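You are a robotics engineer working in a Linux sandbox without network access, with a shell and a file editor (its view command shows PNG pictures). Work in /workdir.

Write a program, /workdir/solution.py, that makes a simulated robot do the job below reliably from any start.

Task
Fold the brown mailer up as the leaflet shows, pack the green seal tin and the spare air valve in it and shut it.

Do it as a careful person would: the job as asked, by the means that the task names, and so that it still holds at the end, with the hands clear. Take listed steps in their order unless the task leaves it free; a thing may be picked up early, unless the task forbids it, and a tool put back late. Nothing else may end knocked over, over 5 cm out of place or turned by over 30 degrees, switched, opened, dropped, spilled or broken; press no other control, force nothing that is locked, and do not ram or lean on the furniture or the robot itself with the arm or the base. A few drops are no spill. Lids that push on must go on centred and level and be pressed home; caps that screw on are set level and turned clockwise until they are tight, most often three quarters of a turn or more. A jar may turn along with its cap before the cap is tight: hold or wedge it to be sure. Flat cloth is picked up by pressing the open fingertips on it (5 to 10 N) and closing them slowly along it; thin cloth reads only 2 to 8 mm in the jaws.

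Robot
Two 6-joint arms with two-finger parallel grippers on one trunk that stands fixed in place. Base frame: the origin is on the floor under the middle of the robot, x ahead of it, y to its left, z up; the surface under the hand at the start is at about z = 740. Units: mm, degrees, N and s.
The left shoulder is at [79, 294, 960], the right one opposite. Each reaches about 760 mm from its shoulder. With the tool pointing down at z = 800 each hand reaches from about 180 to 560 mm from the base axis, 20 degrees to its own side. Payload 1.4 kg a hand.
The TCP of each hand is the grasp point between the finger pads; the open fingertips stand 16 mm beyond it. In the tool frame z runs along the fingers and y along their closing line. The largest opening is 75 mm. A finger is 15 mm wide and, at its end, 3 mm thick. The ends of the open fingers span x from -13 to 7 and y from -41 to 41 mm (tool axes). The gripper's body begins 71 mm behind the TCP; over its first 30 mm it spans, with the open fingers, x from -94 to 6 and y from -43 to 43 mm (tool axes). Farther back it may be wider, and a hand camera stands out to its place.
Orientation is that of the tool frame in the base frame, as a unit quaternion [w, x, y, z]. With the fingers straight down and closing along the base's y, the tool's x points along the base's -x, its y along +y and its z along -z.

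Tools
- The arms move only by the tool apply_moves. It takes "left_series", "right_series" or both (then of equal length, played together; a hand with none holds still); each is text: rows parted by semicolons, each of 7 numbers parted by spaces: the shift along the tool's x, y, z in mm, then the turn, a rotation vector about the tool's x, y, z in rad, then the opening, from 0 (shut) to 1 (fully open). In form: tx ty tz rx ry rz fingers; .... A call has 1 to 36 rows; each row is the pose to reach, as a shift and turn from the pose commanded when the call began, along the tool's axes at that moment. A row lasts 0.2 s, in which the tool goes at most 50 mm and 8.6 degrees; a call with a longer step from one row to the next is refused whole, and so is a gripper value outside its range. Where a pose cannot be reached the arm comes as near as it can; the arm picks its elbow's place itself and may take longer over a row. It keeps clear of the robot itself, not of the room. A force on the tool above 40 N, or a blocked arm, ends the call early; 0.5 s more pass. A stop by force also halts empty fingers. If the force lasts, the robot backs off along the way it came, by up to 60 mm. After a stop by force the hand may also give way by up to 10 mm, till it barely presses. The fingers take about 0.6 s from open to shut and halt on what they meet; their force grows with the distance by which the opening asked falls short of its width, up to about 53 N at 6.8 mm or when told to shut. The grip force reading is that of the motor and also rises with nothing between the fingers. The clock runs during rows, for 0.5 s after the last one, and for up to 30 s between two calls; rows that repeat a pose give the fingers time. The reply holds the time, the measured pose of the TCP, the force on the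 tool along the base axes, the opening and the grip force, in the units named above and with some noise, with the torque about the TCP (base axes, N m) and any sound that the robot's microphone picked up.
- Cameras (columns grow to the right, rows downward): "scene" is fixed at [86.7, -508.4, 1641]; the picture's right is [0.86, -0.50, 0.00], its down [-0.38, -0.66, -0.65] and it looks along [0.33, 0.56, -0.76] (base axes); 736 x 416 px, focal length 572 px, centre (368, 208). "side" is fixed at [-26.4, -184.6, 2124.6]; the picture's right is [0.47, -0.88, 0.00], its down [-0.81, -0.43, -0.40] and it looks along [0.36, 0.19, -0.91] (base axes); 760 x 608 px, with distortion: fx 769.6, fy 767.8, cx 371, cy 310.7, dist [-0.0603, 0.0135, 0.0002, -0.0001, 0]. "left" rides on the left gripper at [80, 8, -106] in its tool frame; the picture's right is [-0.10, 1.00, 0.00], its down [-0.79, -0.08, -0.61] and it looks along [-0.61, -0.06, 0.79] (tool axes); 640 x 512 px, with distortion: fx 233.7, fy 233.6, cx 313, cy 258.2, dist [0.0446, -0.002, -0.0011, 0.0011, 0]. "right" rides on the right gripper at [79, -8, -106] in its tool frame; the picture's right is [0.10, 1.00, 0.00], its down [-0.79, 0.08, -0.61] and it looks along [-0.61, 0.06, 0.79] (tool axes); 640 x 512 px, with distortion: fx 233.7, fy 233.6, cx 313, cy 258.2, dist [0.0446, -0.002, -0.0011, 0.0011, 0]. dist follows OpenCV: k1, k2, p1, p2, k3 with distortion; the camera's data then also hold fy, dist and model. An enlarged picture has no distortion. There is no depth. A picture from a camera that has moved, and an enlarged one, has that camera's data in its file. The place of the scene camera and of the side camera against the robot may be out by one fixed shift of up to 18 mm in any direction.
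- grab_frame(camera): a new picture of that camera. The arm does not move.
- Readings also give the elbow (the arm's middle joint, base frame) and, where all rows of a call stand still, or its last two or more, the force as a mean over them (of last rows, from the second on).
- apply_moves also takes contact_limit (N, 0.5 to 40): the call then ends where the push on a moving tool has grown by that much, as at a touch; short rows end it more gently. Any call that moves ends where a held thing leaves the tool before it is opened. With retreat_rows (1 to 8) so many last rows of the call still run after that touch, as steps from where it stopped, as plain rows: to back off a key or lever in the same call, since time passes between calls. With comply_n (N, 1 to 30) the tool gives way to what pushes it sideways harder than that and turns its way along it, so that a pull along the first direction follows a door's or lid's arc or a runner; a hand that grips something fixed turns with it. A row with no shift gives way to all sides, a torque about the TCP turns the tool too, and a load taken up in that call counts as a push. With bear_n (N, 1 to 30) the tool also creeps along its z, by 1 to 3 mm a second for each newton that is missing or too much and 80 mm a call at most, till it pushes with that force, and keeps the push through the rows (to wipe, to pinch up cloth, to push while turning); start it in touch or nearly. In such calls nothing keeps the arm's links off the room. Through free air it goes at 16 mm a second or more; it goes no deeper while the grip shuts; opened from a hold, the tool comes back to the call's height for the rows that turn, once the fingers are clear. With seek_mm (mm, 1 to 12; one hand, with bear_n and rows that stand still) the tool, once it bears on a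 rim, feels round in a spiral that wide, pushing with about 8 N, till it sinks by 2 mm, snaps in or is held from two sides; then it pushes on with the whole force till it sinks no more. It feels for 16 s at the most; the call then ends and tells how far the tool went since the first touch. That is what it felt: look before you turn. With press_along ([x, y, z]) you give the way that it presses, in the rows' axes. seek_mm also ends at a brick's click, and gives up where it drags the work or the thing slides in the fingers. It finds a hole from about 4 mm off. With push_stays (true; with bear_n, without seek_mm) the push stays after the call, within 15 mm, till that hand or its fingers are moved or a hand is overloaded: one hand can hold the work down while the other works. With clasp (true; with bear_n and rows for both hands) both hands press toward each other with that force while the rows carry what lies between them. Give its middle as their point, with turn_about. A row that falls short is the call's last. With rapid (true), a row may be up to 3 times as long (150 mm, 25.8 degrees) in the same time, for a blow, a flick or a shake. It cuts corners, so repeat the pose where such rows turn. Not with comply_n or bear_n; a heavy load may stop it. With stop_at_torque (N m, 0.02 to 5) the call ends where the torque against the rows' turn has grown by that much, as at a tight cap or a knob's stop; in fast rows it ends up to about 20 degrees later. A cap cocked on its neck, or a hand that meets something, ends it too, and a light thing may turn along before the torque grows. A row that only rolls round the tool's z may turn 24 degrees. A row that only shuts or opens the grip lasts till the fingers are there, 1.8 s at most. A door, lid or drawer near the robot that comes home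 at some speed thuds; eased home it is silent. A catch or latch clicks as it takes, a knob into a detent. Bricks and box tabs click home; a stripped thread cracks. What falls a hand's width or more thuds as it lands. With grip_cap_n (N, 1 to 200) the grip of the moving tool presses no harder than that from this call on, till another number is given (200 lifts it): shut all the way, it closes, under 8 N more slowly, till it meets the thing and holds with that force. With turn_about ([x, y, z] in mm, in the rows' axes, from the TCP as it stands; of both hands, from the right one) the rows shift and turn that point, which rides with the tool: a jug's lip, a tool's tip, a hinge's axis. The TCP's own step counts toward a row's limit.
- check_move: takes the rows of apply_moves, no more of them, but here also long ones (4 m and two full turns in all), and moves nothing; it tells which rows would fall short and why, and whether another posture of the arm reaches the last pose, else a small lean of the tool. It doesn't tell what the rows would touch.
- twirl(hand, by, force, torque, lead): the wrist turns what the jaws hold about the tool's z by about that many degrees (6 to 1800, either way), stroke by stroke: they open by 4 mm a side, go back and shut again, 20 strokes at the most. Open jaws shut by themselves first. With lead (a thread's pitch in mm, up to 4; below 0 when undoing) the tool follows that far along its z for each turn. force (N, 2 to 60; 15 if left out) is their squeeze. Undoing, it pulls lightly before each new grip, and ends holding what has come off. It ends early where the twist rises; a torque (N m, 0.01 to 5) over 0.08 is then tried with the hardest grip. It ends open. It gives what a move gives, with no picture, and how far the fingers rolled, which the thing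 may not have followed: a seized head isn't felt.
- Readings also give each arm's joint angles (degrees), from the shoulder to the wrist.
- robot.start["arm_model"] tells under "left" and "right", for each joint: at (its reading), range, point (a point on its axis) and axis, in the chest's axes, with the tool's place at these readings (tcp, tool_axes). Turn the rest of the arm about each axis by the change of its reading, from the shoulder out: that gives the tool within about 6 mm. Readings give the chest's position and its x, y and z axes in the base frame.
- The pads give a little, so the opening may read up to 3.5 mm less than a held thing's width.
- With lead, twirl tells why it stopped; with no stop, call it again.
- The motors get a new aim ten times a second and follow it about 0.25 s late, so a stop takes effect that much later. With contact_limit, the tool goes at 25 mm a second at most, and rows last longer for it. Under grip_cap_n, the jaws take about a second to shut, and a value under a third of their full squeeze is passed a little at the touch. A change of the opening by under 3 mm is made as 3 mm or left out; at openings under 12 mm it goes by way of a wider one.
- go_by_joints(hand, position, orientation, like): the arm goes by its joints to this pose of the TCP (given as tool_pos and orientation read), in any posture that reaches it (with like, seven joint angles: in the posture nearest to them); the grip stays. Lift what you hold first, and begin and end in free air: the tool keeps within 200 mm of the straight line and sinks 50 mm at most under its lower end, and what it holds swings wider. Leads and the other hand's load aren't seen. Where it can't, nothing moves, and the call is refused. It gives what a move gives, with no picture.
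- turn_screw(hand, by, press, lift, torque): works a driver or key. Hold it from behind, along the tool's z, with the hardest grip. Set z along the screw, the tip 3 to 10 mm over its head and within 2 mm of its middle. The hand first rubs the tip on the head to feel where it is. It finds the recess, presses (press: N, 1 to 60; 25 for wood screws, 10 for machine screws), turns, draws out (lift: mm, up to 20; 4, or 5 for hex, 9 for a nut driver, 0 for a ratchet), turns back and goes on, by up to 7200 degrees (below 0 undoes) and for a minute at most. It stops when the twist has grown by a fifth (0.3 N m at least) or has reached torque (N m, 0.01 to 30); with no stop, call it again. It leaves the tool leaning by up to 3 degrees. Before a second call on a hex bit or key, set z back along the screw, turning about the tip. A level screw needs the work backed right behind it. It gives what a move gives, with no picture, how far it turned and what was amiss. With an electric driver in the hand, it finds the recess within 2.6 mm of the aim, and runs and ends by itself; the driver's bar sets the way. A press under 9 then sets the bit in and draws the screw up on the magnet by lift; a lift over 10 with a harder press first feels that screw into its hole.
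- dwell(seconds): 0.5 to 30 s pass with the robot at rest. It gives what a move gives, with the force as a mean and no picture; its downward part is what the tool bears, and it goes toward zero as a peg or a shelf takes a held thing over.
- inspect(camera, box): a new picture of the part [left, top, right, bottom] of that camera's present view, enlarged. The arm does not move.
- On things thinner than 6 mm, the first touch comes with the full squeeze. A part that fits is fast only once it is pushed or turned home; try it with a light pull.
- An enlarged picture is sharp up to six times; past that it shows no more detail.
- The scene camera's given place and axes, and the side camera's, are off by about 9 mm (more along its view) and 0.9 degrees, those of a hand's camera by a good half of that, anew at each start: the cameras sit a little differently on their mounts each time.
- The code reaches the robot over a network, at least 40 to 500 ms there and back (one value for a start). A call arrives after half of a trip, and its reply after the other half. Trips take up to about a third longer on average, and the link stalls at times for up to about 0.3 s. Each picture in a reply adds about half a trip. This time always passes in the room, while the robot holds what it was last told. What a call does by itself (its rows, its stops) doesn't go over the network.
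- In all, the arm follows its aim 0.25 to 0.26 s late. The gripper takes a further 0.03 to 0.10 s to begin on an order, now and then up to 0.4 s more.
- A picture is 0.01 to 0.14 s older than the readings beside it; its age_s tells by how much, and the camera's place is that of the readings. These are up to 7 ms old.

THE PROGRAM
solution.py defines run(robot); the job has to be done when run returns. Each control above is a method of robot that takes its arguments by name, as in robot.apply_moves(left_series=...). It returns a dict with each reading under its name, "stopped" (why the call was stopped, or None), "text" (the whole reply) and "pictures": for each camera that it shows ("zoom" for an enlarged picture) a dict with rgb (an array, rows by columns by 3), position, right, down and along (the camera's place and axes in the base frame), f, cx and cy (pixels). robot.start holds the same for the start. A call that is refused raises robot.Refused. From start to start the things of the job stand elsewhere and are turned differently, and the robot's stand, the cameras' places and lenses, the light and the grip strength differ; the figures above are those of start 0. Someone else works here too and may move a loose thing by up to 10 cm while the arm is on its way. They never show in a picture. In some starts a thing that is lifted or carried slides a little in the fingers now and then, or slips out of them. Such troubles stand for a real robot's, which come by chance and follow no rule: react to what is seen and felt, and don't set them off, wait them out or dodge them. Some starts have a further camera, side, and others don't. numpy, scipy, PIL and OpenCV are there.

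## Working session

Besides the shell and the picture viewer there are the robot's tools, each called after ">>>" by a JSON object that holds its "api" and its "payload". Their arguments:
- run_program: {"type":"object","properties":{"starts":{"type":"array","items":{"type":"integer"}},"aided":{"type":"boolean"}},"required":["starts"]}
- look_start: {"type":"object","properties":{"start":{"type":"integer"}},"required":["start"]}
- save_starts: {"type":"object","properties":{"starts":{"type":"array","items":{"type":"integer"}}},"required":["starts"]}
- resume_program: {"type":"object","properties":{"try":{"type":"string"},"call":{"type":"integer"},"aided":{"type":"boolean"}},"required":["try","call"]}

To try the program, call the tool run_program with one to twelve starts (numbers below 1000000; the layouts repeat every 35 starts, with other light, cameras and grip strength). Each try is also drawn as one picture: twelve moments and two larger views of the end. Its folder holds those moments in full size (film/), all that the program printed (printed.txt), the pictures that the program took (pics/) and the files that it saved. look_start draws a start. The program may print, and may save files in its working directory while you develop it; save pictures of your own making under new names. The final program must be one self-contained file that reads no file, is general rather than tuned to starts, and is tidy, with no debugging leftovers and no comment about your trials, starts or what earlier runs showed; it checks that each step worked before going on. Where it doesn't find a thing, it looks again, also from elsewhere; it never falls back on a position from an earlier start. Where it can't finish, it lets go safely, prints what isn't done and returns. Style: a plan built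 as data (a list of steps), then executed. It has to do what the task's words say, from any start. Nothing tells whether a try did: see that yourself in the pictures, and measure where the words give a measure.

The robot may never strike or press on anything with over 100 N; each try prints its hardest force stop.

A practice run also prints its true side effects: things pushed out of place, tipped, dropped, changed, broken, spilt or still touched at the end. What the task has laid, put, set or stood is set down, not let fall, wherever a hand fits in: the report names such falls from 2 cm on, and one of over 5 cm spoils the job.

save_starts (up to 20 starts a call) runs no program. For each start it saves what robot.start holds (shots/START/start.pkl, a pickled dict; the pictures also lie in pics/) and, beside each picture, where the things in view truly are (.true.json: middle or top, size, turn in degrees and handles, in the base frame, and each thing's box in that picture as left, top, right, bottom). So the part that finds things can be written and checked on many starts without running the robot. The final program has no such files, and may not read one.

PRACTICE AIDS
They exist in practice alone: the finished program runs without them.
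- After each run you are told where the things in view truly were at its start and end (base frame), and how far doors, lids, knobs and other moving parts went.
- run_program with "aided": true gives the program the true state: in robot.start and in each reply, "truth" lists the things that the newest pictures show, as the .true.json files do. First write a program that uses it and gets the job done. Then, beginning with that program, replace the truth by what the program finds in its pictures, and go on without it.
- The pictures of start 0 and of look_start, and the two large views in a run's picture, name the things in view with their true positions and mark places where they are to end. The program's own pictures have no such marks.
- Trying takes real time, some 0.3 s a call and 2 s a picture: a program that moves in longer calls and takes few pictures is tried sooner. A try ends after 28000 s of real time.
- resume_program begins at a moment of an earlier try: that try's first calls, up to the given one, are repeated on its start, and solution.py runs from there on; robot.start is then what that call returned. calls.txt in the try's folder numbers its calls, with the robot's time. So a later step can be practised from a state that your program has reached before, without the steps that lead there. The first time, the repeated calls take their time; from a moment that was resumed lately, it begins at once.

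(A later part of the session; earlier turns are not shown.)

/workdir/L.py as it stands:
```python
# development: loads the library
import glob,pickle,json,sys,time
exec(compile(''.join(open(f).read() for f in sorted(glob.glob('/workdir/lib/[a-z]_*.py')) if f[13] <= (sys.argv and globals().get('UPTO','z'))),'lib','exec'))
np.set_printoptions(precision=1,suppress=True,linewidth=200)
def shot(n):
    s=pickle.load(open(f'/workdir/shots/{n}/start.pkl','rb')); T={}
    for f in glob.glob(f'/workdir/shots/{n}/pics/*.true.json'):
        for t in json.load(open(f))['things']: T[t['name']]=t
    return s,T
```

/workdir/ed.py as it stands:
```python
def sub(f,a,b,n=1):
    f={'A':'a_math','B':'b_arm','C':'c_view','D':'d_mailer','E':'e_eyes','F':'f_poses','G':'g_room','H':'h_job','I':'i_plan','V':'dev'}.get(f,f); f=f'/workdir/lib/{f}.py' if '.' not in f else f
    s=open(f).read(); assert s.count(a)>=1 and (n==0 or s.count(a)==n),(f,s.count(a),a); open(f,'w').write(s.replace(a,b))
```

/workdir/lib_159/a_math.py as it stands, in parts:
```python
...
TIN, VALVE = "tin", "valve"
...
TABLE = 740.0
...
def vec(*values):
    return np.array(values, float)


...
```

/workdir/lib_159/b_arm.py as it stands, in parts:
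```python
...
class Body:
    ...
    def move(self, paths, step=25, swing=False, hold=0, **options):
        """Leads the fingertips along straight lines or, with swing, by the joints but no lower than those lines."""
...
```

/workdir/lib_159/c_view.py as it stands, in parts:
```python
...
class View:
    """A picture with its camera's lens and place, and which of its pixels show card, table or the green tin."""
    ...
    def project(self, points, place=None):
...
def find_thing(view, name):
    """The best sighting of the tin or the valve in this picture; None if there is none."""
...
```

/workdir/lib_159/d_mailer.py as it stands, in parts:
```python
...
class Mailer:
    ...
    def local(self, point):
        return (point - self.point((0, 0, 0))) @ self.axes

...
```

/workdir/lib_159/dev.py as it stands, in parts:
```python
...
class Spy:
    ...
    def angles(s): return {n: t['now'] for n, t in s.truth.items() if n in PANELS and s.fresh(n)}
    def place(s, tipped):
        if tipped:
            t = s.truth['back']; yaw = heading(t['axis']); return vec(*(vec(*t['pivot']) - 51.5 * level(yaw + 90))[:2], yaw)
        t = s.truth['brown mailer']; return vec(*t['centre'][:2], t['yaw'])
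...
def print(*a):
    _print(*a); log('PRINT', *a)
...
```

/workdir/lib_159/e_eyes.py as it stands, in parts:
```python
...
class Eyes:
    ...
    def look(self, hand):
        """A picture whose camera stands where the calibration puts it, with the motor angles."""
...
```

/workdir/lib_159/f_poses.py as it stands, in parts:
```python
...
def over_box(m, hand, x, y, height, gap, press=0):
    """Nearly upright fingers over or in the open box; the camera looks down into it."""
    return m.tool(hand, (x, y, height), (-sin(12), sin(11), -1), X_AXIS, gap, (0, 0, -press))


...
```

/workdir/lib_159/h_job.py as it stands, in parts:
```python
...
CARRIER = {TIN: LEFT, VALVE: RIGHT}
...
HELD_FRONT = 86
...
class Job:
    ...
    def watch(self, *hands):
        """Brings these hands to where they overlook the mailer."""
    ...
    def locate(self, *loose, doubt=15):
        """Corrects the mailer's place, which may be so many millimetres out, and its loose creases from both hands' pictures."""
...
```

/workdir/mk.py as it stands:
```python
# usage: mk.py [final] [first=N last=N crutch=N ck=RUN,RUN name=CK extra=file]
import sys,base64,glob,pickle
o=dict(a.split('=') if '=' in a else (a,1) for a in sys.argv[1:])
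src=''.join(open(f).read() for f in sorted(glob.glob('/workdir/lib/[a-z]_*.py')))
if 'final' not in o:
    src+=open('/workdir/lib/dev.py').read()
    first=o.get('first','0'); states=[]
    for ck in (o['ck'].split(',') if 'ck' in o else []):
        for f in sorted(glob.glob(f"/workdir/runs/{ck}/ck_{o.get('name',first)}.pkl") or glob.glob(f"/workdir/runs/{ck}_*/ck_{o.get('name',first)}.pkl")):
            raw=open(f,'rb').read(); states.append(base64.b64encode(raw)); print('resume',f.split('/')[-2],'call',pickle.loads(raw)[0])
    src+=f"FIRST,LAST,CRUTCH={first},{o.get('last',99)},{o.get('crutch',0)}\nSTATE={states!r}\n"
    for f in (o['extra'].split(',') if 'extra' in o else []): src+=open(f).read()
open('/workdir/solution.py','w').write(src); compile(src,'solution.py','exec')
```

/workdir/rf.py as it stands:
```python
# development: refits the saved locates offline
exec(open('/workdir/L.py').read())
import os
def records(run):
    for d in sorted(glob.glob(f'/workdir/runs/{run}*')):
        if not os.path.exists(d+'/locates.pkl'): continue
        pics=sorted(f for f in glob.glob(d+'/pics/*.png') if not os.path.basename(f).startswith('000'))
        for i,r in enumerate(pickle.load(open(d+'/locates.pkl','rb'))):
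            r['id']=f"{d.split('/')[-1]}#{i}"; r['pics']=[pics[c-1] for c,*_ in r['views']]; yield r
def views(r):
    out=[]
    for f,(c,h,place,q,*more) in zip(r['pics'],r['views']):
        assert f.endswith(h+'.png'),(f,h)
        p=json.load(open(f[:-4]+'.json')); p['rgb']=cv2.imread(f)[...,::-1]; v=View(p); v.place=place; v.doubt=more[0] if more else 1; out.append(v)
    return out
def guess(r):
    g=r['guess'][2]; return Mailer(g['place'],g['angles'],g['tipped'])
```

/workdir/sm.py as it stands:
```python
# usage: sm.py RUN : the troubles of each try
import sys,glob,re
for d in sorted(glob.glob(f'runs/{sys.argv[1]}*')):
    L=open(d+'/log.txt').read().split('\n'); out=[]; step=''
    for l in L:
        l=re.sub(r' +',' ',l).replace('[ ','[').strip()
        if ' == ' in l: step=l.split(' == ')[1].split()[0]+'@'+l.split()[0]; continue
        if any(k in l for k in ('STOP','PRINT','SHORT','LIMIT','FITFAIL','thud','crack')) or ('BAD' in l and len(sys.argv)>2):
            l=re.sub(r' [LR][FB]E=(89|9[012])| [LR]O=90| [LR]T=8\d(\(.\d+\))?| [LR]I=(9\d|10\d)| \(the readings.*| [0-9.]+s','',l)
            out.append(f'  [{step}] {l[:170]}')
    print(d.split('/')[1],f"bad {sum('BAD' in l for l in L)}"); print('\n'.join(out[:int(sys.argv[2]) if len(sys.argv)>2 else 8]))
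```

```bash
cd /workdir && cat > /tmp/e.py <<'E'
from ed import sub
sub('H','''        m.angles.update(front=HELD_FRONT, back=62)
''','''        m.angles.update({"front": HELD_FRONT, "back": 57, "left front ear": -9, "right front ear": -9})
''')
sub('H','''        m.angles.update({hand + " back ear": 92, "back": 62})
        self.watch(hand)
        self.locate("back")
''','''        m.angles[hand + " back ear"] = 92
        self.watch(hand)
        self.locate()
''')
sub('H','''        hand, m = CARRIER[name], self.mailer
        self.move({hand: [over_box(m, hand, 60, -60, 135, 0), over_box(m, hand, -20, -18, 125, 0)]}, step=30, swing=True)
        found = find_thing(self.eyes.look(hand), name)
        self.move({hand: over_box(m, hand, 40, -50, 135, 0)}, step=30)
        if found and found.whole and (abs(m.local(vec(*found.centre, TABLE))) < (85, 50, 1)).all():
            return m.local(np.c_[found.outline, np.full(len(found.outline), TABLE)])
''','''        hand, m, outline = CARRIER[name], self.mailer, None
        self.move({hand: over_box(m, hand, 60, -60, 135, 0)}, step=30, swing=True)
        for x in (0, 30, -25):
            self.move({hand: over_box(m, hand, x, -18, 125, 0)}, step=30)
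            found = find_thing(self.eyes.look(hand), name)
            if found and found.whole and (abs(m.local(vec(*found.centre, TABLE))) < (85, 50, 1)).all():
                outline = m.local(np.c_[found.outline, np.full(len(found.outline), TABLE)])
                break
        self.move({hand: over_box(m, hand, 40, -50, 135, 0)}, step=30)
        return outline
''')
E
python3 -c "exec(open('/tmp/e.py').read())" && python3 mk.py && cat lib/b_arm.py | sed -n 95,269p
```

```text
    @property
    def tip(self):
        return self.at(self.of)

    def moved(self, shift=(0, 0, 0), gap=None, push=(0, 0, 0)):
        return Pose(self.tip + shift, self.R, self.gap if gap is None else gap, self.of, push)

    def turned(self, centre, rotation, gap=None, push=(0, 0, 0)):
        return Pose(centre + rotation @ (self.tip - centre), rotation @ self.R, gap, self.of, push)


class Body:
    """Moves both arms through true poses and keeps their readings."""

    def __init__(self, robot):
        self.robot = robot
        self.arms = {hand: Arm(hand) for hand in HANDS}
        self.reply = robot.start
        self.clicks = 0
        for hand, arm in self.arms.items():
            arm.opening = self.gap(hand) / 75
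            self.resync(hand)

    def reading(self, hand):
        w, x, y, z = self.reply[hand + "_orientation"]
        return vec(*self.reply[hand + "_tool_pos"]), Rotation.from_quat([x, y, z, w]).as_matrix()

    def joints(self, hand):
        return self.arms[hand].solve(*self.reading(hand))

    def pose(self, hand):
        arm = self.arms[hand]
        p, R = arm.true_pose(self.joints(hand))
        return Pose(p + R @ arm.of, R, of=arm.of)

    def aimed(self, hand):
        arm = self.arms[hand]
        p, R = arm.true_pose(arm.aim)
        return Pose(p + R @ arm.of, R, of=arm.of, push=arm.push)

    def lag(self, hand):
        """How far the fingertip stands from where it was sent."""
        return self.pose(hand).tip - self.aimed(hand).tip

    def gap(self, hand):
        return self.reply[hand + "_finger_gap"]

    def force(self, hand):
        return vec(*self.reply[hand + "_wrist_force"])

    def resync(self, hand):
        """Takes the measured pose for the commanded one, as the robot does with both hands after any stop."""
        arm = self.arms[hand]
        arm.command, arm.aim = self.reading(hand), self.joints(hand)
        arm.lead, arm.push, arm.adrift = np.zeros(6), np.zeros(3), True

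    def jump(self, hand, pose):
        """Goes to a pose in free air by the joints, which also fixes the commanded pose."""
        arm = self.arms[hand]
        q = arm.motors(pose.p, pose.R)
        p, R = arm.forward(q)
        x, y, z, w = Rotation.from_matrix(R).as_quat()
        self.take(self.robot.go_by_joints(hand=hand, position=[float(v) for v in p],
                                          orientation=[float(v) for v in (w, x, y, z)]))
        arm.command, arm.aim, arm.lead, arm.push, arm.adrift = (p, R), q, np.zeros(6), np.zeros(3), False

    def rows(self, paths, step, swing):
        """Cuts the paths into rows of joint angles and openings, played together."""
        now = {hand: (self.aimed(hand), self.arms[hand].opening) for hand in paths}
        rows = {hand: [] for hand in paths}
        for i in range(max(map(len, paths.values()))):
            legs, count = {}, 1
            for hand, path in paths.items():
                (a, opening), b, arm = now[hand], path[min(i, len(path) - 1)], self.arms[hand]
                qa, qb = arm.motors(a.p, a.R), arm.motors(b.p, b.R)
                turned = rotvec(a.R.T @ b.R)
                way, angle = np.linalg.norm(b.tip - a.at(b.of)), np.degrees(np.linalg.norm(turned))
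                if swing:
                    stations = [arm.forward(qa + f * (qb - qa)) for f in np.linspace(0, 1, 7)]
                    way = 6 * max(np.linalg.norm(v[0] - u[0]) for u, v in zip(stations, stations[1:]))
                    angle = 6 * np.degrees(max(np.linalg.norm(rotvec(u[1].T @ v[1])) for u, v in zip(stations, stations[1:])))
                change = np.linalg.norm(b.push - a.push)
                count = max(count, int(np.ceil(max(way / step, angle / 6.5, change / (4 + step / 4)))))
                now[hand] = b, opening if b.gap is None else b.gap / 75
                legs[hand] = a, b, qa, qb, turned, opening
            for hand, (a, b, qa, qb, turned, opening) in legs.items():
                for f in np.arange(1, count + 1) / count:
                    at = Pose(a.at(b.of) + f * (b.tip - a.at(b.of)), a.R @ turn(f * turned), of=b.of)
                    p, R = at.p, at.R
                    if swing:
                        p, R = self.arms[hand].true_pose(qa + f * (qb - qa))
                        p = p + UP * max(0, (at.tip - p - R @ b.of)[2])
                    q = self.arms[hand].motors(p, R)
                    rows[hand].append((q, opening + f * (now[hand][1] - opening), a.push + f * (b.push - a.push), b.of))
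        return rows

    def move(self, paths, step=25, swing=False, hold=0, **options):
        """Leads the fingertips along straight lines or, with swing, by the joints but no lower than those lines."""
        paths = {hand: path if isinstance(path, list) else [path] for hand, path in paths.items()}
        for hand in paths:
            if swing and self.arms[hand].adrift and not self.arms[hand].push.any():
                with suppress(self.robot.Refused):
                    self.jump(hand, self.pose(hand))
        rows = {hand: row + row[-1:] * hold for hand, row in self.rows(paths, step, swing).items()}
        sent = {}
        for hand, row in rows.items():
            arm, sent[hand] = self.arms[hand], []
            before, lead = arm.aim, arm.lead
            for q, opening, push, arm.of in row:
                lead = np.clip(lead + 3 * (q - before), -FRICTION_LAG, FRICTION_LAG)
                sent[hand].append((arm.forward(q + lead + arm.trim + arm.strain(q, push, arm.of)), opening, q, lead, push))
                before = q
        self.play(sent, options)

    def play(self, sent, options):
        while any(sent.values()):
            count = min(36, *map(len, sent.values()))
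            for hand, row in sent.items():
                R0 = self.arms[hand].command[1]
                count = min([count] + [i for i in range(1, count) if np.trace(R0.T @ row[i][0][1]) < -0.6])
            series = {}
            for hand, row in sent.items():
                p0, R0 = self.arms[hand].command
                lines, last = [], (p0, R0)
                for (p, R), opening, *_ in row[:count]:
                    shift, turned = p - last[0], rotvec(last[1].T @ R)
                    part = min(1, 49 / (np.linalg.norm(shift) + 1e-9), 0.148 / (np.linalg.norm(turned) + 1e-9))
                    last = last[0] + part * shift, last[1] @ turn(part * turned)
                    numbers = *(R0.T @ (last[0] - p0)), *rotvec(R0.T @ last[1]), np.clip(opening, 0, 1)
                    lines.append(" ".join(f"{v:.5f}" for v in numbers))
                series[hand + "_series"] = "; ".join(lines)
                arm = self.arms[hand]
                arm.command, (_, arm.opening, arm.aim, arm.lead, arm.push) = last, row[count - 1]
            self.take(self.robot.apply_moves(**series, **options))
            for hand in sent:
                self.arms[hand].adrift |= hand + " hand out of reach" in self.reply["text"]
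            stopped = self.reply["stopped"]
            if stopped:
                idle = {hand: [(arm.command, arm.opening, arm.aim, arm.lead, arm.push)]
                        for hand, arm in self.arms.items() if hand not in sent}
                for hand in HANDS:
                    self.resync(hand)
                self.play(idle, {})
                require("held thing" in stopped, stopped)
                count = max(1, min(count, int(stopped.split("row ")[1].split()[0])))
            sent = {hand: row[count:] for hand, row in sent.items()}

    def take(self, reply):
        self.reply = reply
        self.clicks += any("heard" in line and "click" in line for line in reply["text"].splitlines())

    def wait(self, seconds):
        self.take(self.robot.dwell(seconds=seconds))

    def settle(self, *hands):
        """Corrects the commands till the fingertips stand where they were sent.

        What friction can't explain is kept as trim, unless the hand still falls short and so must be touching something.
        """
        trims = {hand: self.arms[hand].trim for hand in hands}
        for _ in range(4):
            off = [hand for hand in hands if np.linalg.norm(self.lag(hand)) > 1.3]
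            if not off:
                return
            for hand in off:
                arm = self.arms[hand]
                wanted = arm.lead + 0.9 * (arm.aim - self.joints(hand))
                arm.lead = np.clip(wanted, -FRICTION_LAG, FRICTION_LAG)
                arm.trim = np.clip(arm.trim + wanted - arm.lead, -1.3, 1.3)
            self.move({hand: self.aimed(hand) for hand in off})
        for hand in hands:
            if np.linalg.norm(self.lag(hand)) > 5:
                self.arms[hand].trim = trims[hand]
```

>>> {"api": "run_program", "payload": {"starts": [96,75,97,103], "aided": true}}

```text
start 96: the program ran to its end; ended at 834 s after 568 calls; force stops 0; side effects: none; picture: runs/161_start96/film.png
truly, at the start (base frame, mm): brown mailer middle [412.0, -95.0, 741.0], turned -125.0 degrees; green seal tin middle [382.0, 186.0, 748.0], turned 98.0 degrees; brown mailer inside top [415.0, -97.0, 743.0], turned -125.0 degrees; spare air valve middle [428.0, -342.0, 749.0], turned -18.0 degrees; brown mailer right inner wall middle [304.0, -252.0, 741.0], turned to -0.0 degrees (shut 90.0, open 0.0); brown mailer right back ear middle [414.0, -233.0, 741.0], turned to 0.0 degrees (shut 90.0, open 0.0); brown mailer right wall top middle [322.0, -224.0, 741.0], turned to -0.0 degrees (shut 90.0, open 0.0); brown mailer right outer wall middle [342.0, -197.0, 741.0], turned to -0.0 degrees (shut 90.0, open 0.0); brown mailer left front ear middle [410.0, 44.0, 741.0], turned to -0.0 degrees (shut 90.0, open 0.0); brown mailer right lid wing middle [486.0, -273.0, 741.0], turned to 0.0 degrees (shut 90.0, open 0.0); brown mailer front wall middle [345.0, -48.0, 741.0], turned to 0.0 degrees (shut 90.0, open 0.0); brown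 mailer right front ear middle [282.0, -141.0, 741.0], turned to -0.0 degrees (shut 90.0, open 0.0); brown mailer left outer wall middle [483.0, 7.0, 741.0], turned to -0.0 degrees (shut 90.0, open 0.0); brown mailer left wall top middle [502.0, 35.0, 741.0], turned to -0.0 degrees (shut 90.0, open 0.0); brown mailer back wall middle [480.0, -141.0, 741.0], turned to -0.0 degrees (shut 90.0, open 0.0); brown mailer left inner wall middle [521.0, 62.0, 741.0], turned to -0.0 degrees (shut 90.0, open 0.0)
truly, at the end (base frame, mm): brown mailer middle [442.0, -18.0, 741.0], turned -109.0 degrees; green seal tin middle [446.0, 7.0, 751.0], turned 80.0 degrees; brown mailer inside top [446.0, -19.0, 743.0], turned -109.0 degrees; spare air valve middle [430.0, -51.0, 752.0], turned -18.0 degrees; brown mailer right wall top middle [413.0, -103.0, 803.0], turned to 84.4 degrees (shut 90.0, open 0.0); brown mailer right front ear middle [386.0, -93.0, 771.0], turned to 89.4 degrees (shut 90.0, open 0.0); brown mailer right outer wall middle [412.0, -106.0, 772.0], turned to 89.6 degrees (shut 90.0, open 0.0); brown mailer right inner wall middle [415.0, -99.0, 774.0], turned to 94.9 degrees (shut 90.0, open 0.0); brown mailer right lid wing middle [418.0, -94.0, 778.0], turned to 94.5 degrees (shut 90.0, open 0.0); brown mailer right back ear middle [440.0, -112.0, 770.0], turned to 89.5 degrees (shut 90.0, open 0.0); brown mailer left front ear middle [443.0, 77.0, 771.0], turned to 89.5 degrees (shut 90.0, open 0.0); brown mailer left wall top middle [471.0, 68.0, 803.0], turned to 80.3 degrees (shut 90.0, open 0.0); brown mailer left outer wall middle [472.0, 71.0, 772.0], turned to 89.6 degrees (shut 90.0, open 0.0); brown mailer left inner wall middle [470.0, 64.0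, 774.0], turned to 98.9 degrees (shut 90.0, open 0.0); brown mailer left lid wing middle [469.0, 58.0, 778.0], turned to 94.9 degrees (shut 90.0, open 0.0); brown mailer front wall middle [393.0, -1.0, 772.0], turned to 89.2 degrees (shut 90.0, open 0.0)
truly, parts that move: brown mailer right inner wall turns from 90 (shut) to 0 (open) degrees: -0 at the start, -0.1 to 111.2 on the way, 94.9 at the end; brown mailer right back ear turns from 90 (shut) to 0 (open) degrees: 0 at the start, -0.1 to 148.7 on the way, 89.5 at the end; brown mailer right wall top turns from 90 (shut) to 0 (open) degrees: -0 at the start, -0.1 to 98.6 on the way, 84.4 at the end; brown mailer right outer wall turns from 90 (shut) to 0 (open) degrees: -0 at the start, -1.7 to 90.4 on the way, 89.6 at the end; brown mailer left front ear turns from 90 (shut) to 0 (open) degrees: -0 at the start, -22.1 to 165.2 on the way, 89.5 at the end; brown mailer right lid wing turns from 90 (shut) to 0 (open) degrees: 0 at the start, 0 to 161.7 on the way, 94.5 at the end; brown mailer front wall turns from 90 (shut) to 0 (open) degrees: 0 at the start, -3.2 to 146.1 on the way, 89.2 at the end; brown mailer right front ear turns from 90 (shut) to 0 (open) degrees: -0 at the start, -22.1 to 164.7 on the way, 89.4 at the end
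make room: the valve: the valve is not in the jaws
DONE 834s

start 75: the program ran to its end; ended at 895 s after 539 calls; force stops 0; side effects: none; picture: runs/161_start75/film.png
truly, at the start (base frame, mm): brown mailer middle [429.0, -55.0, 741.0], turned -80.0 degrees; green seal tin middle [387.0, 261.0, 748.0], turned 145.0 degrees; brown mailer inside top [433.0, -54.0, 743.0], turned -80.0 degrees; spare air valve middle [538.0, -284.0, 749.0], turned 16.0 degrees; brown mailer left front ear middle [330.0, 41.0, 741.0], turned to -0.0 degrees (shut 90.0, open 0.0); brown mailer left inner wall middle [395.0, 133.0, 741.0], turned to -0.0 degrees (shut 90.0, open 0.0); brown mailer left wall top middle [401.0, 100.0, 741.0], turned to -0.0 degrees (shut 90.0, open 0.0); brown mailer left outer wall middle [407.0, 67.0, 741.0], turned to -0.0 degrees (shut 90.0, open 0.0); brown mailer left back ear middle [488.0, 70.0, 741.0], turned to 0.0 degrees (shut 90.0, open 0.0); brown mailer front wall middle [348.0, -69.0, 741.0], turned to 0.0 degrees (shut 90.0, open 0.0); brown mailer back wall middle [510.0, -41.0, 741.0], turned to -0.0 degrees (shut 90.0, open 0.0); brown mailer left lid wing middle [570.0, 76.0, 741.0], turned to 0.0 degrees (shut 90.0, open 0.0); brown mailer right front ear middle [369.0, -180.0, 741.0], turned to -0.0 degrees (shut 90.0, open 0.0); brown mailer right inner wall middle [463.0, -243.0, 741.0], turned to -0.0 degrees (shut 90.0, open 0.0); brown mailer lid middle [589.0, -26.0, 741.0], turned to -0.0 degrees (shut 90.0, open 0.0); brown mailer right outer wall middle [451.0, -177.0, 741.0], turned to -0.0 degrees (shut 90.0, open 0.0)
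truly, at the end (base frame, mm): brown mailer middle [439.0, -13.0, 741.0], turned -113.0 degrees; green seal tin middle [447.0, 13.0, 751.0], turned 122.0 degrees; brown mailer inside top [443.0, -15.0, 743.0], turned -113.0 degrees; spare air valve middle [425.0, -46.0, 752.0], turned -23.0 degrees; brown mailer right wall top middle [404.0, -96.0, 803.0], turned to 85.3 degrees (shut 90.0, open 0.0); brown mailer right outer wall middle [402.0, -99.0, 772.0], turned to 89.6 degrees (shut 90.0, open 0.0); brown mailer right front ear middle [377.0, -85.0, 771.0], turned to 89.4 degrees (shut 90.0, open 0.0); brown mailer right inner wall middle [405.0, -93.0, 773.0], turned to 94.0 degrees (shut 90.0, open 0.0); brown mailer right lid wing middle [409.0, -87.0, 778.0], turned to 95.0 degrees (shut 90.0, open 0.0); brown mailer right back ear middle [430.0, -107.0, 770.0], turned to 89.5 degrees (shut 90.0, open 0.0); brown mailer left front ear middle [448.0, 81.0, 771.0], turned to 89.5 degrees (shut 90.0, open 0.0); brown mailer left wall top middle [475.0, 70.0, 803.0], turned to 81.0 degrees (shut 90.0, open 0.0); brown mailer left outer wall middle [476.0, 73.0, 772.0], turned to 89.6 degrees (shut 90.0, open 0.0); brown mailer left inner wall middle [473.0, 66.0, 774.0], turned to 98.2 degrees (shut 90.0, open 0.0); brown mailer left lid wing middle [472.0, 60.0, 778.0], turned to 95.0 degrees (shut 90.0, open 0.0); brown mailer front wall middle [391.0, 7.0, 772.0], turned to 89.2 degrees (shut 90.0, open 0.0)
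truly, parts that move: brown mailer left front ear turns from 90 (shut) to 0 (open) degrees: -0 at the start, -20.7 to 164.7 on the way, 89.5 at the end; brown mailer left inner wall turns from 90 (shut) to 0 (open) degrees: -0 at the start, -0 to 110.8 on the way, 98.2 at the end; brown mailer left wall top turns from 90 (shut) to 0 (open) degrees: -0 at the start, -0 to 99.5 on the way, 81 at the end; brown mailer left outer wall turns from 90 (shut) to 0 (open) degrees: -0 at the start, -0.6 to 90.4 on the way, 89.6 at the end; brown mailer left back ear turns from 90 (shut) to 0 (open) degrees: 0 at the start, -0.2 to 160.2 on the way, 89.5 at the end; brown mailer front wall turns from 90 (shut) to 0 (open) degrees: 0 at the start, -1.4 to 145.5 on the way, 89.2 at the end; brown mailer back wall turns from 90 (shut) to 0 (open) degrees: -0 at the start, -0 to 137.1 on the way, 91.2 at the end; brown mailer left lid wing turns from 90 (shut) to 0 (open) degrees: 0 at the start, 0 to 162 on the way, 95 at the end
DONE 895s

start 97: the program ran to its end; ended at 1001 s after 592 calls; force stops 0; side effects: none; picture: runs/161_start97/film.png
truly, at the start (base frame, mm): brown mailer middle [319.0, 9.0, 741.0], turned -111.0 degrees; green seal tin middle [303.0, 305.0, 748.0], turned 34.0 degrees; brown mailer inside top [323.0, 8.0, 743.0], turned -111.0 degrees; spare air valve middle [460.0, -229.0, 749.0], turned 169.0 degrees; brown mailer left front ear middle [284.0, 143.0, 741.0], turned to -0.0 degrees (shut 90.0, open 0.0); brown mailer left outer wall middle [363.0, 125.0, 741.0], turned to -0.0 degrees (shut 90.0, open 0.0); brown mailer left wall top middle [375.0, 157.0, 741.0], turned to -0.0 degrees (shut 90.0, open 0.0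); brown mailer left inner wall middle [387.0, 188.0, 741.0], turned to -0.0 degrees (shut 90.0, open 0.0); brown mailer front wall middle [243.0, 38.0, 741.0], turned to 0.0 degrees (shut 90.0, open 0.0); brown mailer left back ear middle [434.0, 86.0, 741.0], turned to 0.0 degrees (shut 90.0, open 0.0); brown mailer back wall middle [396.0, -20.0, 741.0], turned to -0.0 degrees (shut 90.0, open 0.0); brown mailer left lid wing middle [508.0, 49.0, 741.0], turned to 0.0 degrees (shut 90.0, open 0.0); brown mailer right front ear middle [204.0, -67.0, 741.0], turned to -0.0 degrees (shut 90.0, open 0.0); brown mailer right outer wall middle [275.0, -107.0, 741.0], turned to -0.0 degrees (shut 90.0, open 0.0); brown mailer lid middle [471.0, -48.0, 741.0], turned to -0.0 degrees (shut 90.0, open 0.0); brown mailer right back ear middle [355.0, -124.0, 741.0], turned to 0.0 degrees (shut 90.0, open 0.0)
truly, at the end (base frame, mm): brown mailer middle [430.0, 15.0, 741.0], turned -107.0 degrees; green seal tin middle [437.0, 38.0, 751.0], turned 59.0 degrees; brown mailer inside top [434.0, 13.0, 743.0], turned -107.0 degrees; spare air valve middle [412.0, -18.0, 752.0], turned 164.0 degrees; brown mailer right wall top middle [404.0, -72.0, 803.0], turned to 82.0 degrees (shut 90.0, open 0.0); brown mailer right outer wall middle [403.0, -75.0, 772.0], turned to 89.6 degrees (shut 90.0, open 0.0); brown mailer right front ear middle [376.0, -63.0, 771.0], turned to 89.5 degrees (shut 90.0, open 0.0); brown mailer right inner wall middle [405.0, -68.0, 774.0], turned to 97.3 degrees (shut 90.0, open 0.0); brown mailer right lid wing middle [408.0, -63.0, 778.0], turned to 94.7 degrees (shut 90.0, open 0.0); brown mailer right back ear middle [431.0, -80.0, 770.0],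 turned to 89.5 degrees (shut 90.0, open 0.0); brown mailer left front ear middle [428.0, 109.0, 771.0], turned to 89.5 degrees (shut 90.0, open 0.0); brown mailer left wall top middle [456.0, 101.0, 803.0], turned to 82.1 degrees (shut 90.0, open 0.0); brown mailer left outer wall middle [457.0, 104.0, 772.0], turned to 89.6 degrees (shut 90.0, open 0.0); brown mailer left inner wall middle [455.0, 97.0, 774.0], turned to 97.2 degrees (shut 90.0, open 0.0); brown mailer left lid wing middle [454.0, 91.0, 778.0], turned to 95.5 degrees (shut 90.0, open 0.0); brown mailer front wall middle [380.0, 30.0, 772.0], turned to 89.2 degrees (shut 90.0, open 0.0)
truly, parts that move: brown mailer left front ear turns from 90 (shut) to 0 (open) degrees: -0 at the start, -21.5 to 165.1 on the way, 89.5 at the end; brown mailer left outer wall turns from 90 (shut) to 0 (open) degrees: -0 at the start, -1.4 to 90.4 on the way, 89.6 at the end; brown mailer left wall top turns from 90 (shut) to 0 (open) degrees: -0 at the start, -0 to 99.4 on the way, 82.1 at the end; brown mailer left inner wall turns from 90 (shut) to 0 (open) degrees: -0 at the start, -0 to 110.1 on the way, 97.2 at the end; brown mailer front wall turns from 90 (shut) to 0 (open) degrees: 0 at the start, -3.2 to 145.9 on the way, 89.2 at the end; brown mailer left back ear turns from 90 (shut) to 0 (open) degrees: 0 at the start, -0.2 to 156.4 on the way, 89.5 at the end; brown mailer back wall turns from 90 (shut) to 0 (open) degrees: -0 at the start, -0 to 137.1 on the way, 91.2 at the end; brown mailer left lid wing turns from 90 (shut) to 0 (open) degrees: 0 at the start, 0 to 162.8 on the way, 95.5 at the end
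pack the valve: the valve lies too near the front wall
DONE 1000s

start 103: the program ran to its end; ended at 820 s after 555 calls; force stops 0; side effects: none; picture: runs/161_start103/film.png
truly, at the start (base frame, mm): brown mailer middle [404.0, 35.0, 741.0], turned -115.0 degrees; green seal tin middle [362.0, 298.0, 748.0], turned 155.0 degrees; brown mailer inside top [407.0, 34.0, 743.0], turned -115.0 degrees; spare air valve middle [414.0, -302.0, 749.0], turned -6.0 degrees; brown mailer left front ear middle [377.0, 171.0, 741.0], turned to -0.0 degrees (shut 90.0, open 0.0); brown mailer right wall top middle [338.0, -108.0, 741.0], turned to -0.0 degrees (shut 90.0, open 0.0); brown mailer right inner wall middle [324.0, -138.0, 741.0], turned to -0.0 degrees (shut 90.0, open 0.0); brown mailer right outer wall middle [352.0, -77.0, 741.0], turned to -0.0 degrees (shut 90.0, open 0.0); brown mailer right front ear middle [283.0, -33.0, 741.0], turned to -0.0 degrees (shut 90.0, open 0.0); brown mailer left outer wall middle [455.0, 148.0, 741.0], turned to -0.0 degrees (shut 90.0, open 0.0); brown mailer left wall top middle [470.0, 179.0, 741.0], turned to -0.0 degrees (shut 90.0, open 0.0); brown mailer front wall middle [329.0, 70.0, 741.0], turned to 0.0 degrees (shut 90.0, open 0.0); brown mailer right back ear middle [430.0, -100.0, 741.0], turned to 0.0 degrees (shut 90.0, open 0.0); brown mailer left inner wall middle [483.0, 209.0, 741.0], turned to -0.0 degrees (shut 90.0, open 0.0); brown mailer left back ear middle [524.0, 104.0, 741.0], turned to 0.0 degrees (shut 90.0, open 0.0); brown mailer right lid wing middle [508.0, -127.0, 741.0], turned to 0.0 degrees (shut 90.0, open 0.0)
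truly, at the end (base frame, mm): brown mailer middle [432.0, -9.0, 741.0], turned -113.0 degrees; green seal tin middle [437.0, 17.0, 751.0], turned 133.0 degrees; brown mailer inside top [436.0, -10.0, 743.0], turned -113.0 degrees; spare air valve middle [422.0, -43.0, 752.0], turned -23.0 degrees; brown mailer right wall top middle [398.0, -92.0, 803.0], turned to 87.7 degrees (shut 90.0, open 0.0); brown mailer right outer wall middle [396.0, -95.0, 772.0], turned to 89.5 degrees (shut 90.0, open 0.0); brown mailer right front ear middle [371.0, -80.0, 771.0], turned to 89.4 degrees (shut 90.0, open 0.0); brown mailer right inner wall middle [399.0, -88.0, 773.0], turned to 91.6 degrees (shut 90.0, open 0.0); brown mailer right lid wing middle [403.0, -83.0, 778.0], turned to 93.9 degrees (shut 90.0, open 0.0); brown mailer right back ear middle [424.0, -103.0, 770.0], turned to 89.5 degrees (shut 90.0, open 0.0); brown mailer left front ear middle [440.0, 86.0, 771.0], turned to 89.4 degrees (shut 90.0, open 0.0); brown mailer left wall top middle [467.0, 75.0, 803.0], turned to 84.8 degrees (shut 90.0, open 0.0); brown mailer left outer wall middle [469.0, 78.0, 772.0], turned to 89.6 degrees (shut 90.0, open 0.0); brown mailer left lid wing middle [465.0, 65.0, 778.0], turned to 94.2 degrees (shut 90.0, open 0.0); brown mailer left inner wall middle [466.0, 71.0, 773.0], turned to 94.5 degrees (shut 90.0, open 0.0); brown mailer front wall middle [385.0, 11.0, 772.0], turned to 89.2 degrees (shut 90.0, open 0.0)
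truly, parts that move: brown mailer left front ear turns from 90 (shut) to 0 (open) degrees: -0 at the start, -18.7 to 165.8 on the way, 89.4 at the end; brown mailer right wall top turns from 90 (shut) to 0 (open) degrees: -0 at the start, -0.1 to 97.9 on the way, 87.7 at the end; brown mailer right inner wall turns from 90 (shut) to 0 (open) degrees: -0 at the start, -0.1 to 111.2 on the way, 91.6 at the end; brown mailer right outer wall turns from 90 (shut) to 0 (open) degrees: -0 at the start, -1.8 to 90.4 on the way, 89.5 at the end; brown mailer right front ear turns from 90 (shut) to 0 (open) degrees: -0 at the start, -18.7 to 165.6 on the way, 89.4 at the end; brown mailer left outer wall turns from 90 (shut) to 0 (open) degrees: -0 at the start, -1.7 to 90.4 on the way, 89.6 at the end; brown mailer left wall top turns from 90 (shut) to 0 (open) degrees: -0 at the start, -0 to 99.5 on the way, 84.8 at the end; brown mailer front wall turns from 90 (shut) to 0 (open) degrees: 0 at the start, -4.2 to 144.8 on the way, 89.2 at the end
DONE 820s
```

```bash
cd /workdir && python3 sm.py 161 | cut -c1-160; grep -A25 "== 15" runs/161_start97/log.txt | cut -c1-140; ls runs/161_start97/pics | grep png | awk -F_ '$1>375 && $1<480' | tr '\n' ' '; echo; cat runs/159_start103/calls.txt | sed -n 60,130p | tr '\n' ';' | cut -c1-1800
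```

```text
161_start103 bad 4
  [13@322] 328 504 STOP lock_side:1797 stopped in row 3 (left hand): the held thing left the tool; the commanded pose is now the measured one
  [21@546] 555 820 PRINT DONE
161_start75 bad 5
  [10@268] 275 485 STOP stroke_side:1776 stopped in row 3 (right hand): the held thing left the tool; the commanded pose is now the measured one
  [10@268] 276 486 STOP stroke_side:1776 stopped in row 1 (right hand): the held thing left the tool; the commanded pose is now the measured one
  [21@530] 539 895 PRINT DONE
161_start96 bad 8
  [1@45] 61 93 STOP ferry:1378 stopped in row 6 (right hand): the held thing left the tool; the commanded pose is now the measured one
  [1@45] 62 94 PRINT make room: the valve: the valve is not in the jaws
  [10@279] 285 444 STOP lock_side:1797 stopped in row 3 (right hand): the held thing left the tool; the commanded pose is now the measured one
  [13@324] 331 505 STOP stroke_side:1776 stopped in row 3 (left hand): the held thing left the tool; the commanded pose is now the measured one
  [21@559] 568 834 PRINT DONE
161_start97 bad 8
  [13@302] 309 548 STOP stroke_side:1776 stopped in row 3 (left hand): the held thing left the tool; the commanded pose is now the measured one
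  [15@322] 405 693 PRINT pack the valve: the valve lies too near the front wall
  [21@583] 592 1000 PRINT DONE
 322  571 == 15 pack the valve
 327  576  loc bring:1191 [ 408 -195  -84] err [-8 -4  0]   mis 0.01 BAD
 338  591  loc carry:1186 [377  35 -80] err [ 0 -3  0] front=90  mis 0.02 
 344  598  loc bring:1197 [376  35 -80] err [ 1 -3  0]   mis 0.02 
 355  614  find valve [395.0, -486.0] err [-15.7 -19.5] -0
 365  625  find valve [443.0, -436.0] err [-13.6 -21.4] 1
 382  648  loc put_in:1454 [376  35 -80] err [ 1 -3  0]   mis 0.01 
 405  693 PRINT pack the valve: the valve lies too near the front wall
 414  704  loc bring:1191 [377  35 -80] err [ 0 -4  0]   mis 0.01 
 433  736 == 16 pack the tin
 435  736  loc bring:1191 [377  35 -80] err [ 0 -4  0]   mis 0.02 
 446  751  find tin [303.0, 305.0] err [12.5 -6.5] 
 463  772  loc put_in:1454 [377  35 -80] err [ 1 -3  0] front=90  mis 0.02 
 476  796 == 17 fold the right wing
 478  796  loc bring:1191 [377  35 -80] err [ 0 -3  0]   mis 0.02 
 497  837 == 18 fold the left wing
 499  837  loc bring:1191 [376  34 -79] err [ 0 -3  0]   mis 0.01 
 520  883 == 19 fold the tuck flap
 522  883  loc bring:1191 [377  35 -80] err [ 0 -3  0] LW=96  mis 0.01 
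 533  898  loc carry:1186 [ 436   10 -106] err [ 0 -6  0] front=90 LW=96  mis 0.03 
 539  908  loc bring:1197 [ 437   10 -105] err [ 0 -6  0] front=90 LW=96  mis 0.02 
 565  952  loc fold_flap:1865 [ 434   11 -105] err [ 0 -5 -1] LW=96 flap=62(-0)  mis 0.02 
 565  952 == 20 tuck the flap in
 567  952  loc bring:1191 [ 434   11 -105] err [ 0 -5 -1] LW=96 flap=62(-0)  mis 0.02 
 577  969  loc tuck_flap:1885 [ 434   11 -106] err [ 0 -3  0] front=90 back=91 LW=96 lid=3(+10) flap=127(-4)  mis 0.11 BAD
 577  969  loc tuck_flap:1885 [ 434   11 -106] err [ 0 -3  0] front=90 back=91 LW=96 lid=3(+10) flap=127(-4)  mis 0.11 BAD
380_left.png 381_right.png 386_left.png 387_right.png 390_right.png 392_right.png 395_right.png 399_right.png 405_right.png 407_right.png 409_right.png 415_right.png 426_left.png 427_right.png 438_right.png 444_right.png 449_right.png 459_left.png 460_right.png 463_right.png 468_right.png 473_right.png 478_right.png 
60 86.4 s apply_moves;61 87.4 s apply_moves;62 88.2 s apply_moves;63 89.4 s apply_moves;64 93.0 s apply_moves;65 94.1 s apply_moves;66 96.5 s apply_moves;67 98.3 s apply_moves;68 99.5 s apply_moves;69 100.8 s apply_moves;70 102.5 s apply_moves;71 102.6 s grab_frame;72 106.0 s apply_moves;73 107.6 s apply_moves;74 107.7 s grab_frame;75 110.9 s apply_moves;76 110.9 s grab_frame;77 111.1 s grab_frame;78 111.7 s grab_frame;79 111.8 s grab_frame;80 114.9 s apply_moves;81 115.9 s apply_moves;82 116.9 s apply_moves;83 117.6 s apply_moves;84 118.5 s apply_moves;85 119.3 s apply_moves;86 120.5 s apply_moves;87 121.3 s apply_moves;88 122.7 s apply_moves;89 124.5 s apply_moves;90 125.2 s apply_moves;91 126.6 s apply_moves;92 128.4 s apply_moves;93 129.2 s go_by_joints;94 130.0 s go_by_joints;95 132.8 s apply_moves;96 132.8 s grab_frame;97 132.9 s grab_frame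;98 133.6 s grab_frame;99 133.7 s grab_frame;100 136.8 s apply_moves;101 137.9 s apply_moves;102 138.7 s apply_moves;103 139.5 s apply_moves;104 140.3 s apply_moves;105 141.2 s apply_moves;106 147.2 s apply_moves;107 148.4 s apply_moves;108 151.4 s apply_moves;109 151.5 s grab_frame;110 151.6 s grab_frame;111 152.2 s grab_frame;112 152.3 s grab_frame;113 155.4 s apply_moves;114 156.4 s apply_moves;115 157.2 s apply_moves;116 157.9 s apply_moves;117 158.9 s apply_moves;118 159.6 s apply_moves;119 160.6 s apply_moves;120 161.4 s apply_moves;121 166.7 s apply_moves;122 167.9 s apply_moves;123 170.8 s apply_moves;124 170.9 s grab_frame;125 171.0 s grab_frame;126 171.6 s grab_frame;127 171.7 s grab_frame;128 174.9 s apply_moves;129 175.9 s apply_moves;130 176.7 s apply_moves;
```

```bash
cd /workdir && cat > /tmp/o.py <<'E'
exec(open('/workdir/rf.py').read())
ims=[]
for n in (438,444,449,463,468,473,478):
    f=f'runs/161_start97/pics/{n}_right.png'
    p=json.load(open(f[:-4]+'.json')); im=cv2.imread(f); p['rgb']=im[...,::-1]; v=View(p)
    s=find_thing(v,VALVE); print(n, s and (s.centre,s.whole,s.smear,len(s.outline),np.sort(cv2.minAreaRect(np.float32(s.outline))[1])), v.place[0])
    im=im.copy()
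    if s:
        for u in v.project(np.c_[s.outline,np.full(len(s.outline),TABLE+10)]): cv2.circle(im,tuple(np.int32(u)),0,(0,0,255),-1)
    ims.append(cv2.resize(im[:260,180:500],None,fx=1.25,fy=1.25))
ims.append(0*ims[0])
cv2.imwrite('v/a.png',np.vstack([np.hstack(ims[:4]),np.hstack(ims[4:8])]))
E
python3 /tmp/o.py; grep -B2 -A22 "== 20" runs/161_start*/log.txt | grep "loc" | cut -c6-170
```

```text
438 (array([366.4,   2.4]), np.True_, np.float64(6.0606327663620405), 256, array([36.2, 77. ])) [360.3 -70.5 969.2]
444 (array([369.1,   3.3]), np.True_, np.float64(6.053628242188942), 256, array([37.7, 77.1])) [356.7 -69.2 970.8]
449 (array([368.9,   3.4]), np.True_, np.float64(6.017314313247422), 259, array([35.9, 77.7])) [355.9 -67.8 968.7]
463 (array([370.5,   3.8]), np.True_, np.float64(6.220920748248808), 269, array([37.1, 78.1])) [356.5 -70.3 970.3]
468 (array([370.5,   4.2]), np.True_, np.float64(6.323253192778076), 268, array([37.1, 77.7])) [358.4 -71.1 969.2]
473 (array([371.1,   4.3]), np.True_, np.float64(6.381712642753649), 263, array([36.7, 77.9])) [360.4 -71.4 967.6]
478 (array([372.4,   4.1]), np.True_, np.float64(6.281019127846748), 260, array([37.1, 77.7])) [357.8 -69.9 968.1]
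161_start103/log.txt- 507  747  loc bring:1197 [ 439  -13 -111] err [1 0 0] flap=0(+0)  mis 0.01 
161_start103/log.txt- 528  782  loc fold_flap:1865 [ 437  -12 -111] err [0 0 0] flap=62(-1)  mis 0.02 
161_start103/log.txt- 530  782  loc bring:1191 [ 437  -12 -111] err [0 0 0] flap=62(-1)  mis 0.03 
161_start103/log.txt- 540  795  loc tuck_flap:1885 [ 437  -11 -111] err [-1  0 -1] front=90 lid=4(+3) flap=126(-1)  mis 0.05 
161_start103/log.txt- 546  806  loc tuck_flap:1901 [ 432   -9 -113] err [0 0 0] front=89  mis 0.01 
161_start103/log.txt- 548  806  loc press_lid:1907 [ 432   -9 -113] err [ 0 -1  0] front=89  mis 0.01 
161_start103/log.txt- 555  820  loc press_lid:1918 [ 432   -9 -113] err [ 1 -1  0] front=89  mis 0.01 
161_start75/log.txt- 497  818  loc bring:1197 [ 440  -14 -110] err [1 0 0] LW=95 RW=95 flap=-0(+0)  mis 0.03 
161_start75/log.txt- 515  853  loc fold_flap:1865 [ 443  -14 -109] err [ 0 -1  0] RW=95 flap=60(+1)  mis 0.04 
161_start75/log.txt- 517  853  loc bring:1191 [ 443  -14 -109] err [0 0 0] RW=95 flap=60(+1)  mis 0.04 
161_start75/log.txt- 524  866  loc tuck_flap:1885 [ 443  -14 -109] err [0 2 0] front=90 lid=5(+0) RW=95 flap=130(-0)  mis 0.07 
161_start75/log.txt- 530  879  loc tuck_flap:1901 [ 439  -13 -113] err [0 0 0] front=89  mis 0.01 
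161_start75/log.txt- 532  879  loc press_lid:1907 [ 439  -13 -113] err [0 0 0] front=89  mis 0.01 
161_start75/log.txt- 539  895  loc press_lid:1918 [ 439  -13 -113] err [0 0 0] front=89  mis 0.01 
161_start96/log.txt- 516  757  loc bring:1197 [ 446  -18 -110] err [-1  1  0] flap=-0(+1)  mis 0.03 
161_start96/log.txt- 541  795  loc fold_flap:1865 [ 445  -18 -110] err [-2 -1  0] flap=59(+0)  mis 0.04 
161_start96/log.txt- 543  795  loc bring:1191 [ 445  -18 -110] err [-2 -1 -1] flap=59(+1)  mis 0.04 
161_start96/log.txt- 553  808  loc tuck_flap:1885 [ 445  -19 -110] err [-1  2  0] front=90 lid=6(-1) flap=125(-0)  mis 0.04 
161_start96/log.txt- 559  819  loc tuck_flap:1901 [ 442  -18 -109] err [-2  1  0] front=89  mis 0.02 
161_start96/log.txt- 561  819  loc press_lid:1907 [ 442  -18 -109] err [-2  1  0] front=89  mis 0.02 
161_start96/log.txt- 568  834  loc press_lid:1918 [ 442  -18 -109] err [-2  1  0] front=89  mis 0.02 
161_start97/log.txt- 539  908  loc bring:1197 [ 437   10 -105] err [ 0 -6  0] front=90 LW=96  mis 0.02 
161_start97/log.txt- 565  952  loc fold_flap:1865 [ 434   11 -105] err [ 0 -5 -1] LW=96 flap=62(-0)  mis 0.02 
161_start97/log.txt- 567  952  loc bring:1191 [ 434   11 -105] err [ 0 -5 -1] LW=96 flap=62(-0)  mis 0.02 
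161_start97/log.txt- 577  969  loc tuck_flap:1885 [ 434   11 -106] err [ 0 -3  0] front=90 back=91 LW=96 lid=3(+10) flap=127(-4)  mis 0.11 BAD
161_start97/log.txt- 577  969  loc tuck_flap:1885 [ 434   11 -106] err [ 0 -3  0] front=90 back=91 LW=96 lid=3(+10) flap=127(-4)  mis 0.11 BAD
161_start97/log.txt- 583  984  loc tuck_flap:1901 [ 430   15 -107] err [ 0 -6  0] front=89 LW=96  mis 0.01 
161_start97/log.txt- 585  984  loc press_lid:1907 [ 430   15 -107] err [ 0 -6  0] front=89 LW=96  mis 0.01 
161_start97/log.txt- 592 1000  loc press_lid:1918 [ 430   15 -107] err [ 0 -5  0] front=89 LW=96  mis 0.01 
```

View /workdir/v/a.png

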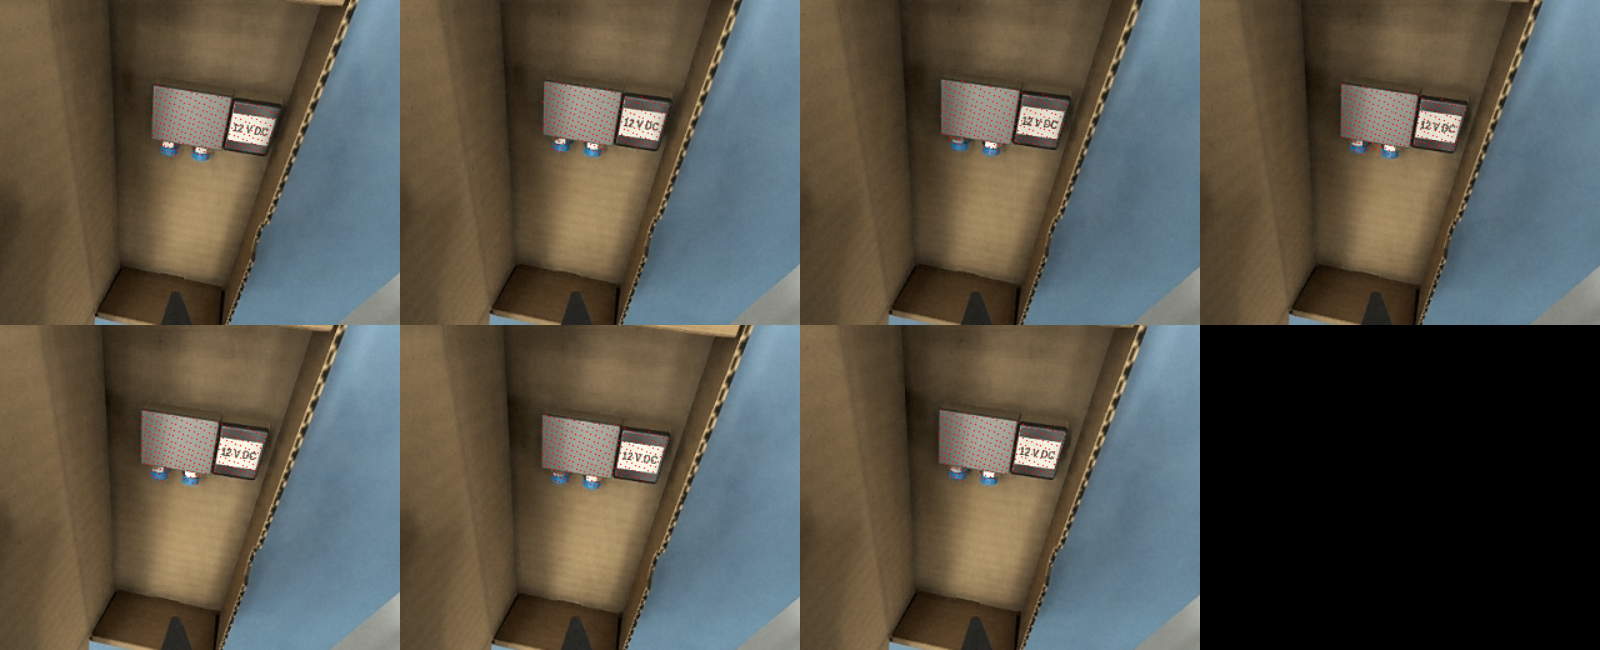

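```bash
cd /workdir && cat > /tmp/e.py <<'E'
from ed import sub
sub('H','''            stroke = [(max(y, -24) + way, height, press)
                      for way, height, press in ((0, 80, 0), (0, 26, 0), (0, 21, 4), (short, 21, 4), (short, 80, 0))]
''','''            start, end = max(y, -24), max(y, -24) + short + 7
            stroke = (start, 80, 0), (start, 26, 0), (start, 21, 4), (end, 21, 4), (end, 80, 0)
''')
E
python3 -c "exec(open('/tmp/e.py').read())" && python3 mk.py final && grep -n "def pack" -A18 solution.py | tail -19 && cp solution.py final_162.py
```

```text
1461:    def pack(self, name, x):
1462-        """Lays a thing in the box, and sees that it leaves room for the tuck flap."""
1463-        hand, m = CARRIER[name], self.mailer
1464-        self.bring("wings")
1465-        if self.look_into_box(name) is None:
1466-            self.put_in(name, x)
1467-        for _ in range(3):
1468-            outline = self.look_into_box(name)
1469-            require(outline is not None, f"the {name} is not in the box")
1470-            (x, y, _), short = outline.mean(0), -37 - outline[:, 1].min()
1471-            if short < 5:
1472-                return self.watch(hand)
1473-            start, end = max(y, -24), max(y, -24) + short + 7
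1474-            stroke = (start, 80, 0), (start, 26, 0), (start, 21, 4), (end, 21, 4), (end, 80, 0)
1475-            self.move({hand: [over_box(m, hand, SIDE[hand] * x, y, height, 0, press) for y, height, press in stroke]}, step=10)
1476-        raise Failed(f"the {name} lies too near the front wall")
1477-
1478-    # ---- folding
1479-
```

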